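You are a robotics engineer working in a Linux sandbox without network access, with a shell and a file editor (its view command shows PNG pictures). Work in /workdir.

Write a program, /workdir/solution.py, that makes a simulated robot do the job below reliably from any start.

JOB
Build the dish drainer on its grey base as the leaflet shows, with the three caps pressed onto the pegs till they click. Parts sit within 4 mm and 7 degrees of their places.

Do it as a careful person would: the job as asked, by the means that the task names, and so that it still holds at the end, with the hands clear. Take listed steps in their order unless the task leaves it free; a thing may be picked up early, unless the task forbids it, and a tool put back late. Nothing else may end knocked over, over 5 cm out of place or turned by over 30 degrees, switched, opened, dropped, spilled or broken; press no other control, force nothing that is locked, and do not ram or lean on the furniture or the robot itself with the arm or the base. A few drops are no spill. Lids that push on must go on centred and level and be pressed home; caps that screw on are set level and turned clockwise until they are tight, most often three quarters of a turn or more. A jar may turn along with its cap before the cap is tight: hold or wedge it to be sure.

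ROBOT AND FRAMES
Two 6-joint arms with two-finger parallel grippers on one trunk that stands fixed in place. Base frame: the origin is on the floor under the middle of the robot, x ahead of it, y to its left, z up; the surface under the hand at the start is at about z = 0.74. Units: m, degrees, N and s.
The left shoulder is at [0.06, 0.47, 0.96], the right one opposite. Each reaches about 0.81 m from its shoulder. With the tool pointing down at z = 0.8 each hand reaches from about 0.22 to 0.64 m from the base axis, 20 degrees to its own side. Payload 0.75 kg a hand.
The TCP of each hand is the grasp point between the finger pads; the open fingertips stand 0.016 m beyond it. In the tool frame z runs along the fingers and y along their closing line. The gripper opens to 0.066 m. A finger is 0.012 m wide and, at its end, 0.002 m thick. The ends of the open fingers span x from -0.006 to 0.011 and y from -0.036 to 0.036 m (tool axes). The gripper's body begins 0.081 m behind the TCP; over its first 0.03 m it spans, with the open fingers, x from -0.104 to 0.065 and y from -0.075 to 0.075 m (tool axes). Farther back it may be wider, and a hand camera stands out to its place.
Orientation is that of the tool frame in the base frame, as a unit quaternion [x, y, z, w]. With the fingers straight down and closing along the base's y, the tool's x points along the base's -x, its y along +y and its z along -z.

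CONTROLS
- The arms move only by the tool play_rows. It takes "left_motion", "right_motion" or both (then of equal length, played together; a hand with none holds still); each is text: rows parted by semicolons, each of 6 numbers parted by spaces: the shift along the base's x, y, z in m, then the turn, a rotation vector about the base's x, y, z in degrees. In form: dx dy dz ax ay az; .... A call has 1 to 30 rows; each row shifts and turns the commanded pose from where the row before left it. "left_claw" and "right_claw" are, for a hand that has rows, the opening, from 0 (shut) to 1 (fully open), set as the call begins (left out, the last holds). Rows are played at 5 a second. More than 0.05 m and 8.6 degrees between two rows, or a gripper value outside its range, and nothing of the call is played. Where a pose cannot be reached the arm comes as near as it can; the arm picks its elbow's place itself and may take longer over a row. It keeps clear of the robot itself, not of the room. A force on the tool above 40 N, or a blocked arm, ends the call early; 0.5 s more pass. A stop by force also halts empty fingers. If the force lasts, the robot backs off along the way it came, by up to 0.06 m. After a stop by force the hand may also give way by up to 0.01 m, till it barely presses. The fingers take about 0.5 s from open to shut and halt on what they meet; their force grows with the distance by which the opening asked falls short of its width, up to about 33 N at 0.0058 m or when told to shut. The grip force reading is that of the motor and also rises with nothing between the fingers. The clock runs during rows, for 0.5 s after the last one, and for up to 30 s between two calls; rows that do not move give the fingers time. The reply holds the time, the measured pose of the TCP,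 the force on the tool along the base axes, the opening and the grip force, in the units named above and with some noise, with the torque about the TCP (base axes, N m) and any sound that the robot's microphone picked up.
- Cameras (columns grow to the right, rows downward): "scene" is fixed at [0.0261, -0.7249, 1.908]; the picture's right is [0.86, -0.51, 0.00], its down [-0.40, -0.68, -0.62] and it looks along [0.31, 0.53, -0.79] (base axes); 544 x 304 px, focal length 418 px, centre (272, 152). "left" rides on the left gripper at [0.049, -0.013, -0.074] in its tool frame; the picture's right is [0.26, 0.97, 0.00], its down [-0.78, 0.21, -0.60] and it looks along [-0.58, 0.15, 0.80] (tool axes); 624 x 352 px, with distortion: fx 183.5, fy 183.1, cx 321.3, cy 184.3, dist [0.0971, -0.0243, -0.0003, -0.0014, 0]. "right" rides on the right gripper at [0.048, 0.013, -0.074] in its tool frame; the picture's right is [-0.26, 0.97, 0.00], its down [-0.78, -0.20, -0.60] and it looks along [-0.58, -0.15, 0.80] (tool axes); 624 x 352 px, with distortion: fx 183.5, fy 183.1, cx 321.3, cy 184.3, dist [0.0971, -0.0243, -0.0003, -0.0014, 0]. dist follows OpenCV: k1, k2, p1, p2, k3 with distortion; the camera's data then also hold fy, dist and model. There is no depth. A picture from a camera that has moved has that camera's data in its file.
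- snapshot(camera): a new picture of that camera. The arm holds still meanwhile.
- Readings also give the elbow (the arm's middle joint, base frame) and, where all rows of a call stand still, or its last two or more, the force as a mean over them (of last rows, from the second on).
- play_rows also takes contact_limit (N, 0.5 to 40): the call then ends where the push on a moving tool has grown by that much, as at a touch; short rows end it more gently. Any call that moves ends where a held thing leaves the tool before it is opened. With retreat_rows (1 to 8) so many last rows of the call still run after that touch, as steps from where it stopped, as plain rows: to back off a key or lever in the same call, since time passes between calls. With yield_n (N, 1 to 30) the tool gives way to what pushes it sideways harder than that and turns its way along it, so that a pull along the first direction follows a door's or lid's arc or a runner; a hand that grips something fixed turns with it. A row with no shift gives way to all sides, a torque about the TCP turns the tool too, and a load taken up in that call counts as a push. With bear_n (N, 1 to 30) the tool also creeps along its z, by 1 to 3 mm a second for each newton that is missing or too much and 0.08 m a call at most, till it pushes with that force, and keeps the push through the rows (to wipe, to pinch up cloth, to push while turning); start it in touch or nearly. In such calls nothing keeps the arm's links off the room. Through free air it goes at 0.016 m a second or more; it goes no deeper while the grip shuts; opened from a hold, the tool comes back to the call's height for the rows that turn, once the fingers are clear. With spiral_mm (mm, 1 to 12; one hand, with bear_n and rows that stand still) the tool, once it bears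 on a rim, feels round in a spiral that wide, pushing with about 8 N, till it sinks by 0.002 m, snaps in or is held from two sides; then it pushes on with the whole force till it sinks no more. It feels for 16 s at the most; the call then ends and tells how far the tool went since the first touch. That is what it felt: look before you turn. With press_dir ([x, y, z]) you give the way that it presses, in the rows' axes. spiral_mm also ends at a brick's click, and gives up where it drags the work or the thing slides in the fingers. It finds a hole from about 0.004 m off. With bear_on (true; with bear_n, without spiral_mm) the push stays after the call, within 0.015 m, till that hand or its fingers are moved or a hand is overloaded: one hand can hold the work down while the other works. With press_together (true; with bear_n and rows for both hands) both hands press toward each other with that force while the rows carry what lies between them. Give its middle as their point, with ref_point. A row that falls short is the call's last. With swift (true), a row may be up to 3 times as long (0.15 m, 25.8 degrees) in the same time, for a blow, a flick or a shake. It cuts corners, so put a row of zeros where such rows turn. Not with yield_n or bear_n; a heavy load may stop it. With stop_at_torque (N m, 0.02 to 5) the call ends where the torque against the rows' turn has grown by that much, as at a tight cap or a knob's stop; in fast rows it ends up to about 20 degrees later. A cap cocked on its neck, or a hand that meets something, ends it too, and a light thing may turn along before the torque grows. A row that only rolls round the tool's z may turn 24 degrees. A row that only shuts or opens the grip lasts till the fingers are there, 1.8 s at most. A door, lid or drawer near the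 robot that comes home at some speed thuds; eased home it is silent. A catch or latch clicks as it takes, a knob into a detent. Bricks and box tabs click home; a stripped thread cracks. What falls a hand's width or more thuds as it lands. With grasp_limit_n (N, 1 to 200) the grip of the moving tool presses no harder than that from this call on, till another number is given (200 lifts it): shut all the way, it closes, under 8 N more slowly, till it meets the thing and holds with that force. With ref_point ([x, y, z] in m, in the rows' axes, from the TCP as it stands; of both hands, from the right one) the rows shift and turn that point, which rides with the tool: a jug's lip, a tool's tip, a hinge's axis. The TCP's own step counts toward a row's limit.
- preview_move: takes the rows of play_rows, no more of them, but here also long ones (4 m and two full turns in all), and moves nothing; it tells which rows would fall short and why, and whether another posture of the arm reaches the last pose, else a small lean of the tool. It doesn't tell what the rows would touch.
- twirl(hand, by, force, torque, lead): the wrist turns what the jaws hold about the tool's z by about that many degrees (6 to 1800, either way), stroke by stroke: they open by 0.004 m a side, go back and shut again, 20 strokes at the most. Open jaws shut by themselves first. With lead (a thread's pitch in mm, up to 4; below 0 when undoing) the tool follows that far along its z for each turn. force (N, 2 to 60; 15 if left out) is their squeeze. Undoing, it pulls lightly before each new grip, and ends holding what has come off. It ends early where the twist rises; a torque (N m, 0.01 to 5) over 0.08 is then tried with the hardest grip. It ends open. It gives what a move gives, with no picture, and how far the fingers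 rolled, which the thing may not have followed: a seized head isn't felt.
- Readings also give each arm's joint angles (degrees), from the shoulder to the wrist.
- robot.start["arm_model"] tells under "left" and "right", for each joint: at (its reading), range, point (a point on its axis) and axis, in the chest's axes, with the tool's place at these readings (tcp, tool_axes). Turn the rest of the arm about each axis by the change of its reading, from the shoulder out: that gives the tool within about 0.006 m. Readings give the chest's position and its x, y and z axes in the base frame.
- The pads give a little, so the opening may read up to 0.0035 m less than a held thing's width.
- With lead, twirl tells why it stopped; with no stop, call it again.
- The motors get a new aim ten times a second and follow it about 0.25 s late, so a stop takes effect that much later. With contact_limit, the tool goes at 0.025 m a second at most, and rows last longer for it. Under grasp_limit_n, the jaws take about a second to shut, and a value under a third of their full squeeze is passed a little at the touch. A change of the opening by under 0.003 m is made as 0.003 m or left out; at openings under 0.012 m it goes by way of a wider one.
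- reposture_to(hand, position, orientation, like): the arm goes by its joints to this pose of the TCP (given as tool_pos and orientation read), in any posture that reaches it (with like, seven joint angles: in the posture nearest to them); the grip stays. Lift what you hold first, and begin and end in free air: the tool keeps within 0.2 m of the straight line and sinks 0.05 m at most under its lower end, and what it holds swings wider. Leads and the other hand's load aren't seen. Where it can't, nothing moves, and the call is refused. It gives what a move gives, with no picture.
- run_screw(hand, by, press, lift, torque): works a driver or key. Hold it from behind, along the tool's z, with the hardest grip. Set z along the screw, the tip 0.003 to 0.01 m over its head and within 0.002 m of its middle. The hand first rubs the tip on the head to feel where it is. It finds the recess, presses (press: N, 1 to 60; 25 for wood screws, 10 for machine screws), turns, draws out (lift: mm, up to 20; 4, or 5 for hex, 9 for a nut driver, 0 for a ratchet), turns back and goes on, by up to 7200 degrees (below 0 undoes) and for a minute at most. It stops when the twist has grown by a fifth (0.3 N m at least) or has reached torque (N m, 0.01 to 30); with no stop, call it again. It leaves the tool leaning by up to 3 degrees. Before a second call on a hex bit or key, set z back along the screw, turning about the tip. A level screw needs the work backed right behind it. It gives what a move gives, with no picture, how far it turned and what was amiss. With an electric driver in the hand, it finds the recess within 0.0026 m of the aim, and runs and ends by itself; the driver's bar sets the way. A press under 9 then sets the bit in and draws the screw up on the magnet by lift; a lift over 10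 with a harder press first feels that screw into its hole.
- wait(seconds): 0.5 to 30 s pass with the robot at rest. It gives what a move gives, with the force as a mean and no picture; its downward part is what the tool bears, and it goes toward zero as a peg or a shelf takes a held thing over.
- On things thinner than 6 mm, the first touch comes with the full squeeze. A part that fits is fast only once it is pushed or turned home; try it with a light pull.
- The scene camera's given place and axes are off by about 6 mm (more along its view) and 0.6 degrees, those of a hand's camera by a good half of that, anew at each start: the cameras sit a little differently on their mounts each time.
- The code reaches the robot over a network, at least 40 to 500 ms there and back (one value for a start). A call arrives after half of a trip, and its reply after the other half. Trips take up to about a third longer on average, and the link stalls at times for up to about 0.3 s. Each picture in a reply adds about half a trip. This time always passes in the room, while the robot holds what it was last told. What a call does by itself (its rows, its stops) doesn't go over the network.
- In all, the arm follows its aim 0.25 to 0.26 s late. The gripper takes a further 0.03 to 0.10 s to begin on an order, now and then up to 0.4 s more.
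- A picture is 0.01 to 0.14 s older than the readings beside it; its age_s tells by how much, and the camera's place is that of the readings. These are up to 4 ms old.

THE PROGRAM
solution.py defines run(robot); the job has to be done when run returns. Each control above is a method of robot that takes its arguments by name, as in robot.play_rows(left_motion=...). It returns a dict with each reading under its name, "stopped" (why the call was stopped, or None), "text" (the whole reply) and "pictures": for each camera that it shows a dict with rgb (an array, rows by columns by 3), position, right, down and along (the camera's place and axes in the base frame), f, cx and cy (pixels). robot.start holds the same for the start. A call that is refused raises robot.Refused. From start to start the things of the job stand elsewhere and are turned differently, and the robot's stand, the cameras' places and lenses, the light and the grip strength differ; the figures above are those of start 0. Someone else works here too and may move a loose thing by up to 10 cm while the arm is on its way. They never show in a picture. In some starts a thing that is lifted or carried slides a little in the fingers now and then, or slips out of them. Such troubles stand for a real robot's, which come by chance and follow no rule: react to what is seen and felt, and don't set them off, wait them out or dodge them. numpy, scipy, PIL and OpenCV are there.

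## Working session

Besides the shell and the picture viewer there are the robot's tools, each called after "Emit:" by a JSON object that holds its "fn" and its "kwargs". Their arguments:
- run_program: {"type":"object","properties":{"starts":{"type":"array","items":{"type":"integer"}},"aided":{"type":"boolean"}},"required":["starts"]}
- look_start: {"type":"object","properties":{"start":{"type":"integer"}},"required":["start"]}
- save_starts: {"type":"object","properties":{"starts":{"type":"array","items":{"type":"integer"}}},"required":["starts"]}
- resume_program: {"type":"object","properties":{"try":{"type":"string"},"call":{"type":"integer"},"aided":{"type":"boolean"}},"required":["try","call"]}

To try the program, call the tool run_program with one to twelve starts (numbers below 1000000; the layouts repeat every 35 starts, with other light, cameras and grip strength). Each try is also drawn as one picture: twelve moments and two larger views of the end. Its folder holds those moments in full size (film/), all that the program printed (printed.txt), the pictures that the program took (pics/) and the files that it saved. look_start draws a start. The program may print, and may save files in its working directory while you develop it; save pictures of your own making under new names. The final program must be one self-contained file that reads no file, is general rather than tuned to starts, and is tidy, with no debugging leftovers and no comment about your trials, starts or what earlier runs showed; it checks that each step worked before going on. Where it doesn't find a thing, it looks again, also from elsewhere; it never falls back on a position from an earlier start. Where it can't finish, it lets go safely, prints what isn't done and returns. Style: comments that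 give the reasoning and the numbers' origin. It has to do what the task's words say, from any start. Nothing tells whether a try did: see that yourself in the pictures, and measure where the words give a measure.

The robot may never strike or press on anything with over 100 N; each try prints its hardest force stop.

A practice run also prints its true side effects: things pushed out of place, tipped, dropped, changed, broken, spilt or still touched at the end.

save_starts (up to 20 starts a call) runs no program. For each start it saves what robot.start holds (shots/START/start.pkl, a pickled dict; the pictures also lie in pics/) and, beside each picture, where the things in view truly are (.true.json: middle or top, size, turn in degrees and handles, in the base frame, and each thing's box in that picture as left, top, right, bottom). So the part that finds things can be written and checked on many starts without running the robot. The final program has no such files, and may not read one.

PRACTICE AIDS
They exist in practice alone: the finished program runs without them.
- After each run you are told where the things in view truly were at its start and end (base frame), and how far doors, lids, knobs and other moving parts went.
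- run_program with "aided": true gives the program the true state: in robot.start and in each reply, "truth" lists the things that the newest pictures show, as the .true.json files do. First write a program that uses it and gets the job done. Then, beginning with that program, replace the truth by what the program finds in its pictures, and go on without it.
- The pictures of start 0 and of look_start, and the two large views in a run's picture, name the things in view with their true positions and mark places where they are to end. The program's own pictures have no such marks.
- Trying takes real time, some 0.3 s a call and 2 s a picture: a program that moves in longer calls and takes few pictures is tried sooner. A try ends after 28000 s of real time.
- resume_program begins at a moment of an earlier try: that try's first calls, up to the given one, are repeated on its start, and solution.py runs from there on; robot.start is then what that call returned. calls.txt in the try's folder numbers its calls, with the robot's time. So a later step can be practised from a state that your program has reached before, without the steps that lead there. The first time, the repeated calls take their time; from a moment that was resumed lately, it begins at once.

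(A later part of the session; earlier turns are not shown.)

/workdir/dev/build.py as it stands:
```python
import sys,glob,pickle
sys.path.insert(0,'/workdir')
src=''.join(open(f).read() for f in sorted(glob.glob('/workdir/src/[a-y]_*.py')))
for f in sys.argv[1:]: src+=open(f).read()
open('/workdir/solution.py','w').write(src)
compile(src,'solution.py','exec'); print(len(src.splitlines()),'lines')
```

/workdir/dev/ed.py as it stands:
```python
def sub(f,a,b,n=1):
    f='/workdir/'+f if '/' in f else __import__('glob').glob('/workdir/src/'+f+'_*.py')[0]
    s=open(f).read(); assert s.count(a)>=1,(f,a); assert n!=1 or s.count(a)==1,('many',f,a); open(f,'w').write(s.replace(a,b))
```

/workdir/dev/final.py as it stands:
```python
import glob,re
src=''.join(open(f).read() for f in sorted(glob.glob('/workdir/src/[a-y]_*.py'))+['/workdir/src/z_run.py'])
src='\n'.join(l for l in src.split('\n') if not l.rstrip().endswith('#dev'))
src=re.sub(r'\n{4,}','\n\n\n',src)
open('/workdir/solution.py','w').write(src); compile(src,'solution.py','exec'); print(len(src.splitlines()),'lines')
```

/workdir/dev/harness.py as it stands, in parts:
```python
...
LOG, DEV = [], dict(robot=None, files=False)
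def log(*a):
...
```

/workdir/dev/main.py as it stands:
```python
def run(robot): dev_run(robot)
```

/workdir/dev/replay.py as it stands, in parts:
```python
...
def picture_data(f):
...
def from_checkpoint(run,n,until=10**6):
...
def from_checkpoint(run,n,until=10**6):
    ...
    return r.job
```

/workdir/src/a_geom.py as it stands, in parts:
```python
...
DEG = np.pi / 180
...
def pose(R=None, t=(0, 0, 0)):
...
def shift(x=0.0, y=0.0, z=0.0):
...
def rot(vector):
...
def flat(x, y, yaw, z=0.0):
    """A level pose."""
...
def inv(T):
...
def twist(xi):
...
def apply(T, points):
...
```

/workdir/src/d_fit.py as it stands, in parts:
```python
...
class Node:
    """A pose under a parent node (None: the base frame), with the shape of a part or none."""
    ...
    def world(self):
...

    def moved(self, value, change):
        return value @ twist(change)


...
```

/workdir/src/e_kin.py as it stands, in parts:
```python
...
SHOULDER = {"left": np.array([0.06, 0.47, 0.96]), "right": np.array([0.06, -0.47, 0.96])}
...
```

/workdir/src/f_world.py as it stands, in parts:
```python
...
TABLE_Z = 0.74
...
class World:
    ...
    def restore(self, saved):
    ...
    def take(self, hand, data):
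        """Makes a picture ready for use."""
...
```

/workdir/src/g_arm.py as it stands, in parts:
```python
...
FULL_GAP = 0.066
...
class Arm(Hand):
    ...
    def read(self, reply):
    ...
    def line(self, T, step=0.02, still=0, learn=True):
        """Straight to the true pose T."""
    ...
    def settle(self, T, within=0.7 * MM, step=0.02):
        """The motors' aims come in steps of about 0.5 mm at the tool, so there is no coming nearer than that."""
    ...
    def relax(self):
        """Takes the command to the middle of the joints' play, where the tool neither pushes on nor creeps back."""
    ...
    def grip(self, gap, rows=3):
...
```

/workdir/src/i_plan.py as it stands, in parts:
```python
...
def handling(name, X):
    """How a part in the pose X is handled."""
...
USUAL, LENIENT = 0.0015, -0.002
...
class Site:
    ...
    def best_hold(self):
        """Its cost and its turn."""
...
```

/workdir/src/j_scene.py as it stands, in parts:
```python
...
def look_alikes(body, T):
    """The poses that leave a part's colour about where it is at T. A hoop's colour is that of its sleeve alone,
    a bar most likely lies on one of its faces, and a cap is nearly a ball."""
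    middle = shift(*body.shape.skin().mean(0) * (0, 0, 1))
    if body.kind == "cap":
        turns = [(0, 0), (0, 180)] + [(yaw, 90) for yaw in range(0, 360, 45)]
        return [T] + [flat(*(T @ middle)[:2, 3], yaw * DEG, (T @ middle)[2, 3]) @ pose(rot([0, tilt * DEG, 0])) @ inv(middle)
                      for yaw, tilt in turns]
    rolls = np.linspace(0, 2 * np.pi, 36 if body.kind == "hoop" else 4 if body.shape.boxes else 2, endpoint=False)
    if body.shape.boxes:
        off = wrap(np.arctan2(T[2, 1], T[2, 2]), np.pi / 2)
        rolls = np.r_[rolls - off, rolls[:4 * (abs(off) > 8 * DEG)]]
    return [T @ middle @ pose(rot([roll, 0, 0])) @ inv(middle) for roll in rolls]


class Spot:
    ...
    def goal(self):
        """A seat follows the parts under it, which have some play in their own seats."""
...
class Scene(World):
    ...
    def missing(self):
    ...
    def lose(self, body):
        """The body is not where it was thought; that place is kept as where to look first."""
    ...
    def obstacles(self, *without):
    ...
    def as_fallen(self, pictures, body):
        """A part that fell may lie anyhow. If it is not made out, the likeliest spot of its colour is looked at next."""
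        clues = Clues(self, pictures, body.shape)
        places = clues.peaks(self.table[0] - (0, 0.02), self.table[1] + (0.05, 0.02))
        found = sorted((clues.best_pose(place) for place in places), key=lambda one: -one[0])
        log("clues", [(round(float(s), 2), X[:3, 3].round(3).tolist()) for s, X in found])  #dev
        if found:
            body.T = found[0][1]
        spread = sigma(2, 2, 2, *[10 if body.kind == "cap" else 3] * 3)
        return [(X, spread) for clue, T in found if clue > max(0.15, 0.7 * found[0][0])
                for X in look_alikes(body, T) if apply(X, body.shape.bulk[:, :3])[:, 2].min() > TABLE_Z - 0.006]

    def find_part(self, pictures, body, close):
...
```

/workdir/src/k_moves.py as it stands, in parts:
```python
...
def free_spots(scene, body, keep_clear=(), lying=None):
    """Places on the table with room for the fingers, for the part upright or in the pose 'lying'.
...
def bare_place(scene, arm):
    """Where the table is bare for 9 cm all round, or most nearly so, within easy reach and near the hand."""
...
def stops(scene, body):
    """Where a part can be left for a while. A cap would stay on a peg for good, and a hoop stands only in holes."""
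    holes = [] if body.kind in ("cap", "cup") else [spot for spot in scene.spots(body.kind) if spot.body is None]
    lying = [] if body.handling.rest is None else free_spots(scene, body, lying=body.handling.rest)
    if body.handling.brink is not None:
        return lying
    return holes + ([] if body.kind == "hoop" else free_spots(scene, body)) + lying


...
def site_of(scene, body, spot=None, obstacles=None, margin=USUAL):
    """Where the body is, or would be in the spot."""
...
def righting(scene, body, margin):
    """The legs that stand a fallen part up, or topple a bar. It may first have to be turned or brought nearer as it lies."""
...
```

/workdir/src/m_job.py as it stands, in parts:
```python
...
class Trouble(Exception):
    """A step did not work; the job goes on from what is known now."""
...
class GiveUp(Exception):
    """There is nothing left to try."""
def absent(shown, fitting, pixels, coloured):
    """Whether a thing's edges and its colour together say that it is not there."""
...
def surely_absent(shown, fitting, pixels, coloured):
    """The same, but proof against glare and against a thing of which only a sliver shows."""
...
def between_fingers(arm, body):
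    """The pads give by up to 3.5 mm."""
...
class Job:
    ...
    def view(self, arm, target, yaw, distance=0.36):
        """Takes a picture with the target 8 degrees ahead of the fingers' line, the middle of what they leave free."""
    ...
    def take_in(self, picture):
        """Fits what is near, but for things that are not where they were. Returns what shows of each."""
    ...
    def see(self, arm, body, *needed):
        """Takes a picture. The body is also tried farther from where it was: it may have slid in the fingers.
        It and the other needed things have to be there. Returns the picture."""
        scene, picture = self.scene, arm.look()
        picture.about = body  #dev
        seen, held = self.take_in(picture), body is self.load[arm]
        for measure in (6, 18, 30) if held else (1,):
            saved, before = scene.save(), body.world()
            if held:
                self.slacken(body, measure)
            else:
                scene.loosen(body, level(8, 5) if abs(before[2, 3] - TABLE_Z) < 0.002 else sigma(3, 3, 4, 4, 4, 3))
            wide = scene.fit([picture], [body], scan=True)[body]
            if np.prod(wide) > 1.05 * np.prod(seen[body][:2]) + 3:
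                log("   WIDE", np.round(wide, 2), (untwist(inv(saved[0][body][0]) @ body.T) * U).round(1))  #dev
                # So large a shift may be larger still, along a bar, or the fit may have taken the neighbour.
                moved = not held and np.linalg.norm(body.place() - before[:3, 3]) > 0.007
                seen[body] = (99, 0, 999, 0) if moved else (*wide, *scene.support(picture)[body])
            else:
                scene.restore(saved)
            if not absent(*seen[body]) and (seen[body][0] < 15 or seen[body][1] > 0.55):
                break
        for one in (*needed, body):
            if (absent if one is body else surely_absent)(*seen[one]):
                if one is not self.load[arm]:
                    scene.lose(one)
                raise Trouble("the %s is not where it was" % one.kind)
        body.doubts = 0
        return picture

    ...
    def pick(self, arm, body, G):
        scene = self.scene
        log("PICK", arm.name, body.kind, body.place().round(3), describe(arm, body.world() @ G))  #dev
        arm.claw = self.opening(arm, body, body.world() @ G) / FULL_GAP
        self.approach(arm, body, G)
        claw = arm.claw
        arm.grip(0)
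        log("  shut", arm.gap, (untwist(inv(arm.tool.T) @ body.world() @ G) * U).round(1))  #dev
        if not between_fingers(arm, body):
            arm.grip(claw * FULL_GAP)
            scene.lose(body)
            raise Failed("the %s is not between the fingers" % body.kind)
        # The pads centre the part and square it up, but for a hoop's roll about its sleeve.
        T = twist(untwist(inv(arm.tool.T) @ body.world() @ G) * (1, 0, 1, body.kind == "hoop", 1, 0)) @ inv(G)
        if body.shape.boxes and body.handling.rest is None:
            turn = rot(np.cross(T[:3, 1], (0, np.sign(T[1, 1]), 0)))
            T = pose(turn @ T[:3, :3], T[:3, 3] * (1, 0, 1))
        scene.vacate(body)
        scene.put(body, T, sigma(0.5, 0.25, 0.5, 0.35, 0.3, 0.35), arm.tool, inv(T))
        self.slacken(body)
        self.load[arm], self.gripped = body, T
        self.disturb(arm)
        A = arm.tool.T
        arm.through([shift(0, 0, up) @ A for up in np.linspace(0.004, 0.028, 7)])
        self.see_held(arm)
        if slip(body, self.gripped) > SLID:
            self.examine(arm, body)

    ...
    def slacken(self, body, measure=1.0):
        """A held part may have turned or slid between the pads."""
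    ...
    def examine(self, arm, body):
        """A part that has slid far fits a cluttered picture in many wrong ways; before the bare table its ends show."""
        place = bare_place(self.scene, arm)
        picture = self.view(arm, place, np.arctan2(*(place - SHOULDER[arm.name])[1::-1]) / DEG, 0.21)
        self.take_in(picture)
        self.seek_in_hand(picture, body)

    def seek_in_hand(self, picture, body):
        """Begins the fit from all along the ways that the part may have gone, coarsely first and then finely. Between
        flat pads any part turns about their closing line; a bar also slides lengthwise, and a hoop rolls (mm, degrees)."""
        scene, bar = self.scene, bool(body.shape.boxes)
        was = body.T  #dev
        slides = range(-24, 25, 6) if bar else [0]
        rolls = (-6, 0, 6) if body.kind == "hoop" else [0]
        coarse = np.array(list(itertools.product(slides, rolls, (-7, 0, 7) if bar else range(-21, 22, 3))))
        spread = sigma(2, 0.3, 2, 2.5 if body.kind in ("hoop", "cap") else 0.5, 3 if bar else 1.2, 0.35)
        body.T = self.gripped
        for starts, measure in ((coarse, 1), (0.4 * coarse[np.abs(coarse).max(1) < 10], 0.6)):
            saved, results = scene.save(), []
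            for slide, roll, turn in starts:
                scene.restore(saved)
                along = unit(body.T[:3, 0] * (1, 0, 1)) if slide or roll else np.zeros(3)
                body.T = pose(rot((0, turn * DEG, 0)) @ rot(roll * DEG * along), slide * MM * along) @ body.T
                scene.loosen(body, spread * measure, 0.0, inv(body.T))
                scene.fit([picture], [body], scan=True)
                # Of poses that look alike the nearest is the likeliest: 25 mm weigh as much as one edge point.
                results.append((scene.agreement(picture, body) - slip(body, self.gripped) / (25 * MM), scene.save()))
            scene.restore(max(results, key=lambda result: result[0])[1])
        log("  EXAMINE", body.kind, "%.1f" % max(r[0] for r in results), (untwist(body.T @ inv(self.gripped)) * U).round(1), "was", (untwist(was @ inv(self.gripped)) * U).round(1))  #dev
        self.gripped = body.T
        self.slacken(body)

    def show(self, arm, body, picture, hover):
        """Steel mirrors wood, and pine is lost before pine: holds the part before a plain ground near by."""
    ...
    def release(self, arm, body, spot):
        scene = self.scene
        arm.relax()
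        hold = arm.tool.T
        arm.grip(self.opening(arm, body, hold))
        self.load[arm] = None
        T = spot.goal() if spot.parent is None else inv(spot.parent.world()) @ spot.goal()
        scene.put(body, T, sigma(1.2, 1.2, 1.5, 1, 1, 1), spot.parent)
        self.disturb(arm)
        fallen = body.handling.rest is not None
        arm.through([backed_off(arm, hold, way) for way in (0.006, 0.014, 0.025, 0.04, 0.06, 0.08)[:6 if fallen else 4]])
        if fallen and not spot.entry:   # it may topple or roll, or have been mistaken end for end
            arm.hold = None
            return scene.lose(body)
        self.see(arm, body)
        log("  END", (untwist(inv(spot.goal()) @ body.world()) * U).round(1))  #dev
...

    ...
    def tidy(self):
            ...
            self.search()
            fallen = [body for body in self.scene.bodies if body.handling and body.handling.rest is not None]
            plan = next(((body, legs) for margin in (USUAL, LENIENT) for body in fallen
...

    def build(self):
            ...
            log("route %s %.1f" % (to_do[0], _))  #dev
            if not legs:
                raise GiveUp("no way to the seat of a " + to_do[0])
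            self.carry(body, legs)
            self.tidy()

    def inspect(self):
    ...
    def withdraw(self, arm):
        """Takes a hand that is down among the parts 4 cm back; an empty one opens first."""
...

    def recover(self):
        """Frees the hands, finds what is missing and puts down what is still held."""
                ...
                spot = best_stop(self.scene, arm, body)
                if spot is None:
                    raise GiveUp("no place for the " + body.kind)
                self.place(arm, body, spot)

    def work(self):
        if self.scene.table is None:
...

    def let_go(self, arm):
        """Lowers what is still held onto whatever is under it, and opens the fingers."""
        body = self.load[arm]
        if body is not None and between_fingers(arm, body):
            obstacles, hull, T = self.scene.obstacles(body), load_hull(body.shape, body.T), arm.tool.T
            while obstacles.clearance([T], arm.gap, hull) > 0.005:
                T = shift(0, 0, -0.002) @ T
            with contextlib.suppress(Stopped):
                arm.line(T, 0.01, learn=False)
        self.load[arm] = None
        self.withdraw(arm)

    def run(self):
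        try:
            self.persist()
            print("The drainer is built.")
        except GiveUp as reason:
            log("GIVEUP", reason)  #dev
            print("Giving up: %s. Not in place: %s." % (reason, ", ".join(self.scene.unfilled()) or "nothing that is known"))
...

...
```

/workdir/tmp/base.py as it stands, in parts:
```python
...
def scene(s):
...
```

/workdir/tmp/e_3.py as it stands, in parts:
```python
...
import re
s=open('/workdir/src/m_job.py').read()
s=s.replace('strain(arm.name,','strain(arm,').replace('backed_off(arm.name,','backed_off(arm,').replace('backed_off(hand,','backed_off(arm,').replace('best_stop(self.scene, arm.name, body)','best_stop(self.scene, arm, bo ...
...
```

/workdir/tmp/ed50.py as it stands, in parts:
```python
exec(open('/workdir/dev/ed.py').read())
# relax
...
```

```bash
cd /workdir; cat > tmp/ed51.py <<'E'
exec(open('/workdir/dev/ed.py').read())
sub('d', '''    def moved(self, value, change):
        return value @ twist(change)
''', '''    def fallen(self):
        return self.handling is not None and self.handling.rest is not None

    def moved(self, value, change):
        return value @ twist(change)
''')
sub('k', '''lying = [] if body.handling.rest is None else free_spots(scene, body, lying=body.handling.rest)''',
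 '''lying = free_spots(scene, body, lying=body.handling.rest) if body.fallen() else []''')
sub('m', '''if body.shape.boxes and body.handling.rest is None:''', '''if body.shape.boxes and not body.fallen():''')
sub('m', '''        fallen = body.handling.rest is not None
''', '''        fallen = body.fallen()
''')
sub('m', '''if body.handling and body.handling.rest is not None]''', '''if body.fallen()]''')
sub('m', '''            if not legs:
                raise GiveUp("no way to the seat of a " + to_do[0])
''', '''            if not legs:
                for body in filter(Node.fallen, self.scene.parts[to_do[0]]):
                    self.scene.lose(body)       # it may lie otherwise than it seemed
                raise (Trouble if self.scene.missing() else GiveUp)("no way to the seat of a " + to_do[0])
''')
sub('j', '''                for X in look_alikes(body, T) if apply(X, body.shape.bulk[:, :3])[:, 2].min() > TABLE_Z - 0.006]
''', '''                for X in look_alikes(body, T) if self.can_lie(body, X)]

    def can_lie(self, body, X):
        """No part lies in the table, and a hoop's legs rest on something: steel shows too faintly to rule out legs
        in the air. 14 mm are the wire's radius, half the step between the tries, and 3 mm to spare."""
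        points, balls = apply(X, body.shape.bulk[:, :3]), self.obstacles(body).balls
        legs = points[body.shape.bulk[:, 2] < 0.07]
        gap = min(legs[:, 2].min() - TABLE_Z, (np.linalg.norm(legs[:, None] - balls[:, :3], axis=-1) - balls[:, 3]).min())
        return points[:, 2].min() > TABLE_Z - 0.006 and (body.kind != "hoop" or gap < 0.014)
''')
sub('m', '''        """A part that has slid far fits a cluttered picture in many wrong ways; before the bare table its ends show."""
        place = bare_place(self.scene, arm)
        picture = self.view(arm, place, np.arctan2(*(place - SHOULDER[arm.name])[1::-1]) / DEG, 0.21)
        self.take_in(picture)
        self.seek_in_hand(picture, body)
''', '''        """A part that has slid far fits a cluttered picture in many wrong ways; before the bare table its ends show.
        One that is not made out even there is put down, to be found as it lies."""
        picture = self.view_bare_table(arm)
        self.take_in(picture)
        if self.seek_in_hand(picture, body) < 1:
            self.let_go(arm)
            raise Trouble("the %s has turned too far in the fingers" % body.kind)

    def view_bare_table(self, arm):
        place = bare_place(self.scene, arm)
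        return self.view(arm, place, np.arctan2(*(place - SHOULDER[arm.name])[1::-1]) / DEG, 0.21)
''')
sub('m', '''a bar also slides lengthwise, and a hoop rolls (mm, degrees)."""''', '''a bar also slides lengthwise, and a hoop rolls (mm, degrees).
        Returns by how many edge points the best pose is borne out."""''')
sub('m', '''            scene.restore(max(results, key=lambda result: result[0])[1])
''', '''            agreement, best = max(results, key=lambda result: result[0])
            scene.restore(best)
''')
sub('m', '''        self.gripped = body.T
        self.slacken(body)
''', '''        self.gripped = body.T
        self.slacken(body)
        return agreement
''')
sub('m', '''                if spot is None:
                    raise GiveUp("no place for the " + body.kind)
                self.place(arm, body, spot)
''', '''                if spot is None:
                    self.let_go(arm)
                else:
                    self.place(arm, body, spot)
''')
s=open('/workdir/src/m_job.py').read()
a=s.index('    def let_go(self, arm):'); b=s.index('    def run(self):')
s=s[:a]+s[b:]
s=s.replace('''    def recover(self):''','''    def let_go(self, arm):
        """However a part lies in the fingers, it touches the bare table when the soft arm no longer follows its aim down."""
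        body = self.load[arm]
        if body is not None and between_fingers(arm, body):
            self.view_bare_table(arm)
            T, sunk = arm.tool.T, 0.01
            with contextlib.suppress(Stopped):
                while sunk > 0.002 and arm.tool.T[2, 3] > TABLE_Z + 0.035:
                    T, height = shift(0, 0, -0.01) @ T, arm.tool.T[2, 3]
                    arm.line(T, learn=False)
                    sunk = height - arm.tool.T[2, 3]
            arm.relax()
        if body is not None:
            self.scene.lose(body)
        self.load[arm] = None
        self.withdraw(arm)

    def recover(self):''')
open('/workdir/src/m_job.py','w').write(s)
E
python3 tmp/ed51.py; sed -n '/def withdraw/,/def work/p' src/m_job.py; cat tmp/r1.py; cat dev/replay.py | head -80
```

```text
    def withdraw(self, arm):
        """Takes a hand that is down among the parts 4 cm back; an empty one opens first."""
        A, empty = arm.tool.T, self.load[arm] is None
        if A[2, 3] < 0.92:
            if empty and arm.claw == 0:
                arm.grip(arm.gap + 0.008)
            arm.through([backed_off(arm, A, way) if empty else arm.pull_in(shift(0, 0, way) @ A)
                         for way in (0.006, 0.014, 0.025, 0.04)])

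    def let_go(self, arm):
        """However a part lies in the fingers, it touches the bare table when the soft arm no longer follows its aim down."""
        body = self.load[arm]
        if body is not None and between_fingers(arm, body):
            self.view_bare_table(arm)
            T, sunk = arm.tool.T, 0.01
            with contextlib.suppress(Stopped):
                while sunk > 0.002 and arm.tool.T[2, 3] > TABLE_Z + 0.035:
                    T, height = shift(0, 0, -0.01) @ T, arm.tool.T[2, 3]
                    arm.line(T, learn=False)
                    sunk = height - arm.tool.T[2, 3]
            arm.relax()
        if body is not None:
            self.scene.lose(body)
        self.load[arm] = None
        self.withdraw(arm)

    def recover(self):
        """Frees the hands, finds what is missing and puts down what is still held."""
        for arm, body in self.load.items():
            if body is not None and not between_fingers(arm, body):
                self.scene.lose(body)
                self.load[arm] = None
            self.withdraw(arm)
        self.search()
        for arm, body in self.load.items():
            if body is not None:
                self.examine(arm, body)
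                spot = best_stop(self.scene, arm, body)
                if spot is None:
                    self.let_go(arm)
                else:
                    self.place(arm, body, spot)

    def work(self):
from sv import *
run,ck,until=sys.argv[1],int(sys.argv[2]),int(sys.argv[3])
job=from_checkpoint(run,ck,until)
t=time.time()
try: job.work()
except Replay.End: pass
except Exception as e: print(repr(e))
for l in LOG: print(l[:190])
print(time.time()-t)
import sys,glob,os; sys.path.insert(0,'/workdir'); os.chdir('/workdir')
for f in sorted(glob.glob('/workdir/src/[a-y]_*.py'))+['dev/harness.py']: exec(compile(open(f).read(),f,'exec'))
from tools import *
def picture_data(f):
    d=json.load(open(f.replace('.png','.json'))); d['rgb']=cv2.imread(f)[...,::-1].copy(); return d
class Replay:
    class Refused(Exception): pass
    class End(BaseException): pass
    def __init__(s,run,after=0,until=10**6):
        s.log=[l for l in pickle.load(open(f'/workdir/runs/{run}/log.pkl','rb'))]; s.i=0; s.n=after; s.last={}; s.truth=[]
        s.start=pickle.load(open(f'/workdir/runs/{run}/start.pkl','rb')) if os.path.exists(f'/workdir/runs/{run}/start.pkl') else None
        snaps=[l[0] for l in s.log if l[1]=='snapshot']
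        files=sorted([f for f in glob.glob(f'/workdir/runs/{run}/pics/*.png') if '/000_' not in f and 'scene' not in f],key=lambda f:int(f.split('/')[-1].split('_')[0]))
        s.files=dict(zip(snaps,files if len(files)<=len(snaps) or s.log[0][0]==1 else files[-len(snaps):]))
        s.log=[l for l in s.log if after<l[0]<=until]; DEV['robot']=s; s.prev=None
    def __getattr__(s,name):
        if name.startswith('__'): raise AttributeError(name)
        def call(**kw):
            skipped=None
            while True:
                if s.i>=len(s.log): raise Replay.End()
                n,what,k,r=s.log[s.i]
                if what==name or what=='snapshot': break
                s.i+=1; skipped=r
            if skipped is not None:
                for arm in s.job.arms.values(): arm.read(skipped)
                s.prev=skipped
            if what!=name: return s.prev
            s.i+=1; r=dict(r); s.n=n; s.last=r
            if name=='snapshot': r['pictures']={k['camera']:picture_data(s.files[n])}; s.truth=r.get('truth',[])
            else: s.prev=r
            return r
        return call
def from_checkpoint(run,n,until=10**6):
    r=Replay(run,n,until); r.job=loads(open(f'/workdir/runs/{run}/ck{n:04d}.pkl','rb').read()); return r.job
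def from_checkpoint(run,n,until=10**6):
    r=Replay(run,n,until); r.job=loads(open(f'/workdir/runs/{run}/ck{n:04d}.pkl','rb').read())
    upgrade(r.job)
    return r.job
```

```bash
cd /workdir; export OMP_NUM_THREADS=1; cat > tmp/ed52.py <<'E'
exec(open('/workdir/dev/ed.py').read())
sub('m', '''            T, sunk = arm.tool.T, 0.01
            with contextlib.suppress(Stopped):
                while sunk > 0.002 and arm.tool.T[2, 3] > TABLE_Z + 0.035:
                    T, height = shift(0, 0, -0.01) @ T, arm.tool.T[2, 3]
                    arm.line(T, learn=False)
                    sunk = height - arm.tool.T[2, 3]
            arm.relax()
''', '''            T = arm.tool.T
            with contextlib.suppress(Stopped):
                while TABLE_Z + 0.035 < arm.tool.T[2, 3] < T[2, 3] + 0.015:
                    T = shift(0, 0, -0.008) @ T
                    arm.line(T, learn=False)
            arm.relax()
            arm.grip(FULL_GAP)
''')
sub('m', '''"""However a part lies in the fingers, it touches the bare table when the soft arm no longer follows its aim down."""''',
'''"""Puts what is held on the bare table, however it lies in the fingers: it has touched when the soft arm
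        stays 15 mm over its aim, which is about 15 N."""''')
sub('j', '''        points, balls = apply(X, body.shape.bulk[:, :3]), self.obstacles(body).balls
        legs = points[body.shape.bulk[:, 2] < 0.07]
        gap = min(legs[:, 2].min() - TABLE_Z, (np.linalg.norm(legs[:, None] - balls[:, :3], axis=-1) - balls[:, 3]).min())
        return points[:, 2].min() > TABLE_Z - 0.006 and (body.kind != "hoop" or gap < 0.014)
''', '''        points = apply(X, body.shape.bulk[:, :3])
        if body.kind == "hoop":
            legs, balls = points[body.shape.bulk[:, 2] < 0.07], self.obstacles(body).balls
            gaps = np.linalg.norm(legs[:, None] - balls[:, :3], axis=-1) - balls[:, 3]
            if min(gaps.min(), legs[:, 2].min() - TABLE_Z) > 0.014:
                return False
        return points[:, 2].min() > TABLE_Z - 0.006
''')
sub('m', '''            if (absent if one is body else surely_absent)(*seen[one]):
''', '''            if absent(*seen[one]) if one is body else surely_absent(*seen[one]) and one.doubts:
''')
E
python3 tmp/ed52.py; ls runs/049_start176/ck09* runs/049_start176/ck08*; cat > tmp/q4.py <<'E'
from sv import *
run='049_start176'
for ck,ns,place in ((911,(905,907,909,911),(0.512,-0.058,0.8)),(960,(954,956,958,960),(0.389,0.333,0.743))):
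    job=from_checkpoint(run,ck); r=DEV['robot']; sc=job.scene
    L=pickle.load(open(f'runs/{run}/log.pkl','rb')); pics=[]
    snaps=[n for n,name,kw,rep in L if name=='snapshot' and n<=ck][-4:]
    for n,name,kw,rep in L:
        if name=='play_rows' and snaps[0]-4<n<=ck:
            for a in job.arms.values(): a.read(rep)
        elif n in snaps: pics.append(sc.take(job.arms[kw['camera']],picture_data(r.files[n])))
    hoop=[b for b in sc.parts['hoop'] if b not in sc.bodies or b.fallen()][0]
    if hoop in sc.bodies: sc.lose(hoop)
    LOG.clear()
    for p in pics: job.take_in(p)
    print(sc.find_part(pics,hoop,[np.array(place)]),hoop.place(),hoop.world()[2,2])
    print('\n'.join(l for l in LOG if 'confirm' in l or 'clues' in l))
    if hoop in sc.bodies:
        sc.settle(hoop); t=time.time(); print([(a.name,s.goal()[:3,3]) for a,G,s in righting(sc,hoop,USUAL)],time.time()-t)
E
python3 tmp/q4.py
```

```text
runs/049_start176/ck0805.pkl
runs/049_start176/ck0884.pkl
runs/049_start176/ck0898.pkl
runs/049_start176/ck0911.pkl
runs/049_start176/ck0960.pkl
True [0.588 0.059 0.845] -0.6143035154996732
911 clues [(0.75, [0.487, 0.092, 0.847])]
911 confirm hoop [0.488 0.092 0.847]: 33 0.28 colour 1.00
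911 confirm hoop [0.502 0.093 0.853]: 40 0.36 colour 1.00
911 confirm hoop [0.518 0.092 0.857]: 41 0.33 colour 1.00
911 confirm hoop [0.534 0.088 0.859]: 41 0.31 colour 1.00
911 confirm hoop [0.549 0.084 0.859]: 37 0.38 colour 1.00
911 confirm hoop [0.563 0.077 0.856]: 31 0.41 colour 1.00
911 confirm hoop [0.576 0.069 0.852]: 25 0.49 colour 1.00
911 confirm hoop [0.588 0.059 0.845]: 23 0.55 colour 1.00
911 confirm hoop [0.597 0.049 0.837]: 25 0.48 colour 1.00
911 confirm hoop [0.604 0.039 0.827]: 29 0.54 colour 1.00
911 confirm hoop [0.608 0.027 0.817]: 30 0.43 colour 1.00
911 confirm hoop [0.61  0.017 0.805]: 31 0.42 colour 1.00
911 confirm hoop [0.609 0.006 0.793]: 34 0.46 colour 1.00
911 confirm hoop [0.605 -0.004  0.781]: 31 0.47 colour 1.00
911 confirm hoop [0.6   -0.012  0.769]: 32 0.45 colour 1.00
911 confirm hoop [0.434 0.032 0.761]: 39 0.43 colour 1.00
911 confirm hoop [0.431 0.044 0.773]: 42 0.45 colour 1.00
911 confirm hoop [0.432 0.054 0.785]: 41 0.37 colour 1.00
911 confirm hoop [0.435 0.064 0.797]: 42 0.39 colour 1.00
911 confirm hoop [0.441 0.073 0.809]: 39 0.47 colour 1.00
911 confirm hoop [0.45  0.081 0.82]: 41 0.40 colour 1.00
911 confirm hoop [0.461 0.087 0.831]: 47 0.26 colour 1.00
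911 confirm hoop [0.474 0.09  0.839]: 43 0.29 colour 1.00
[] 0.14081239700317383
True [0.571 0.34  0.757] -0.1006057260891539
960 clues [(0.68, [0.443, 0.305, 0.827])]
960 confirm hoop [0.546 0.321 0.811]: 80 0.60 colour 0.99
960 confirm hoop [0.556 0.325 0.8 ]: 83 0.61 colour 0.99
960 confirm hoop [0.563 0.33  0.786]: 85 0.62 colour 0.99
960 confirm hoop [0.569 0.335 0.772]: 83 0.61 colour 0.99
960 confirm hoop [0.571 0.34  0.757]: 84 0.68 colour 0.99
960 confirm hoop [0.39  0.322 0.754]: 81 0.44 colour 0.99
960 confirm hoop [0.393 0.318 0.769]: 80 0.45 colour 0.99
960 confirm hoop [0.399 0.314 0.783]: 75 0.46 colour 0.99
960 confirm hoop [0.407 0.31  0.797]: 77 0.47 colour 0.99
960 confirm hoop [0.417 0.308 0.809]: 73 0.50 colour 0.99
[] 0.834641695022583
```

```bash
cd /workdir; export OMP_NUM_THREADS=1; python3 - <<'E'
exec(open('/workdir/dev/ed.py').read())
sub('j','body.shape.bulk[:, 2] < 0.07]','body.shape.bulk[:, 2] < 0.055]')
s=open('tmp/q4.py').read()
s=s.replace("time.time()-t)","time.time()-t)\n        print([(a.name,s.goal()[:3,3]) for a,G,s in righting(sc,hoop,LENIENT)], LOG[-2:]); st=site_of(sc,hoop,None,sc.obstacles(hoop)); print(hoop.world().round(3), st.cost.min(1).round(0), st.best_hold()[0], st.cost.min(1).round(0))")
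open('tmp/q4.py','w').write(s)
E
python3 tmp/q4.py; grep -n "hoop" src/b_shapes.py; grep -n "bulk" src/b_shapes.py
```

```text
True [0.588 0.059 0.845] -0.6143035154996732
911 clues [(0.75, [0.487, 0.092, 0.847])]
911 confirm hoop [0.488 0.092 0.847]: 33 0.28 colour 1.00
911 confirm hoop [0.502 0.093 0.853]: 40 0.36 colour 1.00
911 confirm hoop [0.518 0.092 0.857]: 41 0.33 colour 1.00
911 confirm hoop [0.534 0.088 0.859]: 41 0.31 colour 1.00
911 confirm hoop [0.549 0.084 0.859]: 37 0.38 colour 1.00
911 confirm hoop [0.563 0.077 0.856]: 31 0.41 colour 1.00
911 confirm hoop [0.576 0.069 0.852]: 25 0.49 colour 1.00
911 confirm hoop [0.588 0.059 0.845]: 23 0.55 colour 1.00
911 confirm hoop [0.597 0.049 0.837]: 25 0.48 colour 1.00
911 confirm hoop [0.604 0.039 0.827]: 29 0.54 colour 1.00
911 confirm hoop [0.608 0.027 0.817]: 30 0.43 colour 1.00
911 confirm hoop [0.61  0.017 0.805]: 31 0.42 colour 1.00
911 confirm hoop [0.609 0.006 0.793]: 34 0.46 colour 1.00
911 confirm hoop [0.605 -0.004  0.781]: 31 0.47 colour 1.00
911 confirm hoop [0.6   -0.012  0.769]: 32 0.45 colour 1.00
911 confirm hoop [0.434 0.032 0.761]: 39 0.43 colour 1.00
911 confirm hoop [0.431 0.044 0.773]: 42 0.45 colour 1.00
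911 confirm hoop [0.432 0.054 0.785]: 41 0.37 colour 1.00
911 confirm hoop [0.435 0.064 0.797]: 42 0.39 colour 1.00
911 confirm hoop [0.441 0.073 0.809]: 39 0.47 colour 1.00
911 confirm hoop [0.45  0.081 0.82]: 41 0.40 colour 1.00
911 confirm hoop [0.461 0.087 0.831]: 47 0.26 colour 1.00
911 confirm hoop [0.474 0.09  0.839]: 43 0.29 colour 1.00
[] 0.17070817947387695
[] ['911 righting hoop 300 0 6 273', '911 righting hoop 300 0 6 273']
[[ 0.231  0.642 -0.731  0.588]
 [ 0.74  -0.604 -0.297  0.059]
 [-0.632 -0.472 -0.614  0.845]
 [ 0.     0.     0.     1.   ]] [[inf inf inf inf inf inf inf inf inf inf inf inf]
 [inf inf inf inf inf inf inf inf inf inf inf inf]] inf [[inf inf inf inf inf inf inf inf inf inf inf inf]
 [inf inf inf inf inf inf inf inf inf inf inf inf]]
True [0.571 0.34  0.757] -0.1006057260891539
960 clues [(0.68, [0.443, 0.305, 0.827])]
960 confirm hoop [0.569 0.335 0.772]: 83 0.61 colour 0.99
960 confirm hoop [0.571 0.34  0.757]: 84 0.68 colour 0.99
960 confirm hoop [0.39  0.322 0.754]: 81 0.44 colour 0.99
960 confirm hoop [0.393 0.318 0.769]: 80 0.45 colour 0.99
960 confirm hoop [0.399 0.314 0.783]: 75 0.46 colour 0.99
[] 0.8980827331542969
[('left', array([0.341, 0.052, 0.768]))] ['960 righting hoop 300 0 6 273', '960 righting hoop 30 1 6 273']
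[[-0.093  0.077 -0.993  0.571]
 [ 0.953  0.297 -0.066  0.34 ]
 [ 0.29  -0.952 -0.101  0.757]
 [ 0.     0.     0.     1.   ]] [[inf inf inf inf  4.  2. inf inf inf  3.  1.  1.]
 [inf inf inf inf inf inf inf inf inf inf inf inf]] 1.4110119242313859 [[inf inf inf inf  4.  2. inf inf inf  3.  3.  1.]
 [inf inf inf inf inf inf inf inf inf inf inf inf]]
178:def hoop_shape():
207:    "hoop rail": rail_shape((-96, -48, 0, 48, 96), 3.1),
210:    "hoop": hoop_shape(),
60:        self.bulk = np.vstack(balls)
```

```bash
cd /workdir; export OMP_NUM_THREADS=1; python3 - <<'E'
exec(open('/workdir/dev/ed.py').read())
sub('j','''    rolls = np.linspace(0, 2 * np.pi, 36 if''','''    if body.kind == "hoop" and (T @ middle)[2, 3] < TABLE_Z + 0.012:
        # A sleeve on the table lies level; so short a thing tells its heading within some 10 degrees only.
        return [flat(*(T @ middle)[:2, 3], np.arctan2(T[1, 0], T[0, 0]) + yaw * DEG, TABLE_Z + 0.0065)
                @ pose(rot([roll * DEG, 0, 0])) @ inv(middle) for yaw in (0, -10, 10) for roll in range(-272, -87, 8)]
    rolls = np.linspace(0, 2 * np.pi, 36 if''')
E
python3 tmp/q4.py | tail -32; sed -n 176,192p src/b_shapes.py; grep -n "def skin" -A12 src/b_shapes.py
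```

```text
911 confirm hoop [0.461 0.087 0.831]: 47 0.26 colour 1.00
911 confirm hoop [0.474 0.09  0.839]: 43 0.29 colour 1.00
[] 0.13627362251281738
[] ['911 righting hoop 300 0 6 273', '911 righting hoop 300 0 6 273']
[[ 0.231  0.642 -0.731  0.588]
 [ 0.74  -0.604 -0.297  0.059]
 [-0.632 -0.472 -0.614  0.845]
 [ 0.     0.     0.     1.   ]] [[inf inf inf inf inf inf inf inf inf inf inf inf]
 [inf inf inf inf inf inf inf inf inf inf inf inf]] inf [[inf inf inf inf inf inf inf inf inf inf inf inf]
 [inf inf inf inf inf inf inf inf inf inf inf inf]]
True [0.572 0.328 0.756] -0.10232561152891925
960 clues [(0.68, [0.443, 0.305, 0.827])]
960 confirm hoop [0.39  0.324 0.743]: 88 0.38 colour 0.97
960 confirm hoop [0.39  0.324 0.756]: 85 0.37 colour 0.97
960 confirm hoop [0.571 0.342 0.756]: 90 0.59 colour 0.99
960 confirm hoop [0.571 0.342 0.744]: 88 0.61 colour 0.99
960 confirm hoop [0.389 0.339 0.743]: 90 0.41 colour 0.97
960 confirm hoop [0.39  0.339 0.756]: 88 0.39 colour 0.97
960 confirm hoop [0.572 0.328 0.756]: 90 0.71 colour 0.98
960 confirm hoop [0.572 0.328 0.743]: 86 0.64 colour 0.97
960 confirm hoop [0.393 0.308 0.744]: 88 0.29 colour 0.93
960 confirm hoop [0.393 0.308 0.756]: 84 0.28 colour 0.94
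960 confirm hoop [0.569 0.358 0.756]: 87 0.56 colour 0.93
960 confirm hoop [0.569 0.358 0.744]: 88 0.58 colour 0.94
[] 0.9256255626678467
[('left', array([0.396, 0.358, 0.743])), ('left', array([0.341, 0.052, 0.768]))] ['960 righting hoop 300 0 6 273', '960 righting hoop 40 2 6 273']
[[ 0.067  0.101 -0.993  0.572]
 [ 0.997 -0.028  0.065  0.328]
 [-0.022 -0.995 -0.102  0.756]
 [ 0.     0.     0.     1.   ]] [[inf inf inf inf inf  1. inf inf inf inf inf  1.]
 [inf inf inf inf inf inf inf inf inf inf inf inf]] 1.7705285697211024 [[inf inf inf inf inf  2. inf inf inf inf inf  2.]
 [inf inf inf inf inf inf inf inf inf inf inf inf]]


def hoop_shape():
    """A wire with round ends, bent twice, and a sleeve on its top."""
    half_span, height, bend, half_sleeve = np.array([38, 91.5, 18, 15.5]) * MM
    s = Shape()
    s.rod((-half_sleeve, 0, height), (half_sleeve, 0, height), 6.4 * MM, TEAL)
    for k in (-1, 1):
        foot = np.array([k * half_span, 0, WIRE_R])
        arc = [(foot[0] - k * bend * (1 - np.cos(a)), 0, height - bend * (1 - np.sin(a)))
               for a in np.linspace(0, np.pi / 2, 4)]
        s.balls.append((foot, WIRE_R))
        for a, b in zip([foot] + arc, arc + [(k * half_sleeve, 0, height)]):
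            s.rod(a, b, WIRE_R, STEEL, (False, False))
    return s


63:    def skin(self):
64-        """Some sixty points all over the main material, 1 mm deep."""
65-        random, points = np.random.default_rng(0), []
66-        for eye in unit(random.normal(size=(20, 3))):
67-            rays = random.uniform(self.low, self.high, (300, 3)) - eye
68-            depth, material = self.cast(eye, rays, MM)
69-            points += [eye + rays[i] * depth[i] for i in np.flatnonzero(material == self.material)[:3]]
70-        return np.array(points)
71-
72-    def contour(self, eye):
73-        """Edge points with tangent, kind, spacing and the number of their edge. Rods add their two outlines,
74-        but wires their middle line: a wire mirrors its surroundings, and only both edges together tell it."""
75-        out = [(self.P, self.D, self.kind, self.step, self.group)]
```

```bash
cd /workdir; export OMP_NUM_THREADS=1; python3 - <<'E'
exec(open('/workdir/dev/ed.py').read())
sub('j','''            if min(gaps.min(), legs[:, 2].min() - TABLE_Z) > 0.014:''','''            if gaps.min() > 0.014 and legs[:, 2].min() > TABLE_Z + 0.01:''')
sub('j','''in the air. 14 mm are the wire's radius, half the step between the tries, and 3 mm to spare."""''','''in the air. The limits are the wire's radius and half the step between the tries, and for things 4 mm more."""''')
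E
python3 tmp/q4.py | tail -16 | head -12; python3 dev/final.py; python3 dev/lint.py; python3 dev/build.py dev/harness.py dev/main.py; ls tmp/*.py | tr '\n' ' '
```

```text
True [0.572 0.328 0.743] 0.03955975557767839
960 clues [(0.68, [0.443, 0.305, 0.827])]
960 confirm hoop [0.39  0.324 0.743]: 88 0.38 colour 0.97
960 confirm hoop [0.571 0.342 0.744]: 88 0.61 colour 0.99
960 confirm hoop [0.389 0.339 0.743]: 90 0.41 colour 0.97
960 confirm hoop [0.572 0.328 0.743]: 86 0.64 colour 0.97
960 confirm hoop [0.393 0.308 0.744]: 88 0.29 colour 0.93
960 confirm hoop [0.569 0.358 0.744]: 88 0.58 colour 0.94
[] 0.8813886642456055
[('left', array([0.341, 0.052, 0.768]))] ['960 righting hoop 300 0 6 273', '960 righting hoop 29 1 6 273']
[[ 0.062 -0.041 -0.997  0.572]
 [ 0.998 -0.024  0.063  0.328]
2967 lines
2968 lines; {120: 38, 125: 0, 130: 0, 135: 0, 140: 0}
3112 lines
tmp/b1.py tmp/b2.py tmp/b3.py tmp/ba.py tmp/ba2.py tmp/base.py tmp/c1.py tmp/c2.py tmp/col.py tmp/d1.py tmp/d2.py tmp/e1.py tmp/e47.py tmp/e_1.py tmp/e_2.py tmp/e_3.py tmp/e_4.py tmp/ed1.py tmp/ed50.py tmp/ed51.py tmp/ed52.py tmp/f1.py tmp/f10.py tmp/f11.py tmp/f12.py tmp/f13.py tmp/f2.py tmp/f3.py tmp/f4.py tmp/f47.py tmp/f5.py tmp/f6.py tmp/f7.py tmp/f8.py tmp/f9.py tmp/final_0300.py tmp/fing.py tmp/h1.py tmp/h2.py tmp/h3.py tmp/h4.py tmp/held.py tmp/j1.py tmp/j2.py tmp/j3.py tmp/j4.py tmp/j47.py tmp/j5.py tmp/j6.py tmp/j7.py tmp/j8.py tmp/k1.py tmp/k2.py tmp/k3.py tmp/k4.py tmp/l1.py tmp/l2.py tmp/lay.py tmp/laymap.py tmp/m1.py tmp/mkfull.py tmp/mont.py tmp/p1.py tmp/p2.py tmp/p3.py tmp/p4.py tmp/q1.py tmp/q2.py tmp/q3.py tmp/q4.py tmp/r1.py tmp/r2.py tmp/reach.py tmp/s1.py tmp/s9.py tmp/st.py tmp/sv.py tmp/t1.py tmp/t2.py tmp/t5.py tmp/t6.py tmp/t7.py tmp/tr.py tmp/v1.py tmp/w1.py tmp/w2.py tmp/w3.py tmp/w4.py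 tmp/x1.py tmp/x2.py tmp/x3.py tmp/x4.py tmp/x6.py tmp/x7.py tmp/x8.py tmp/x9.py 
```

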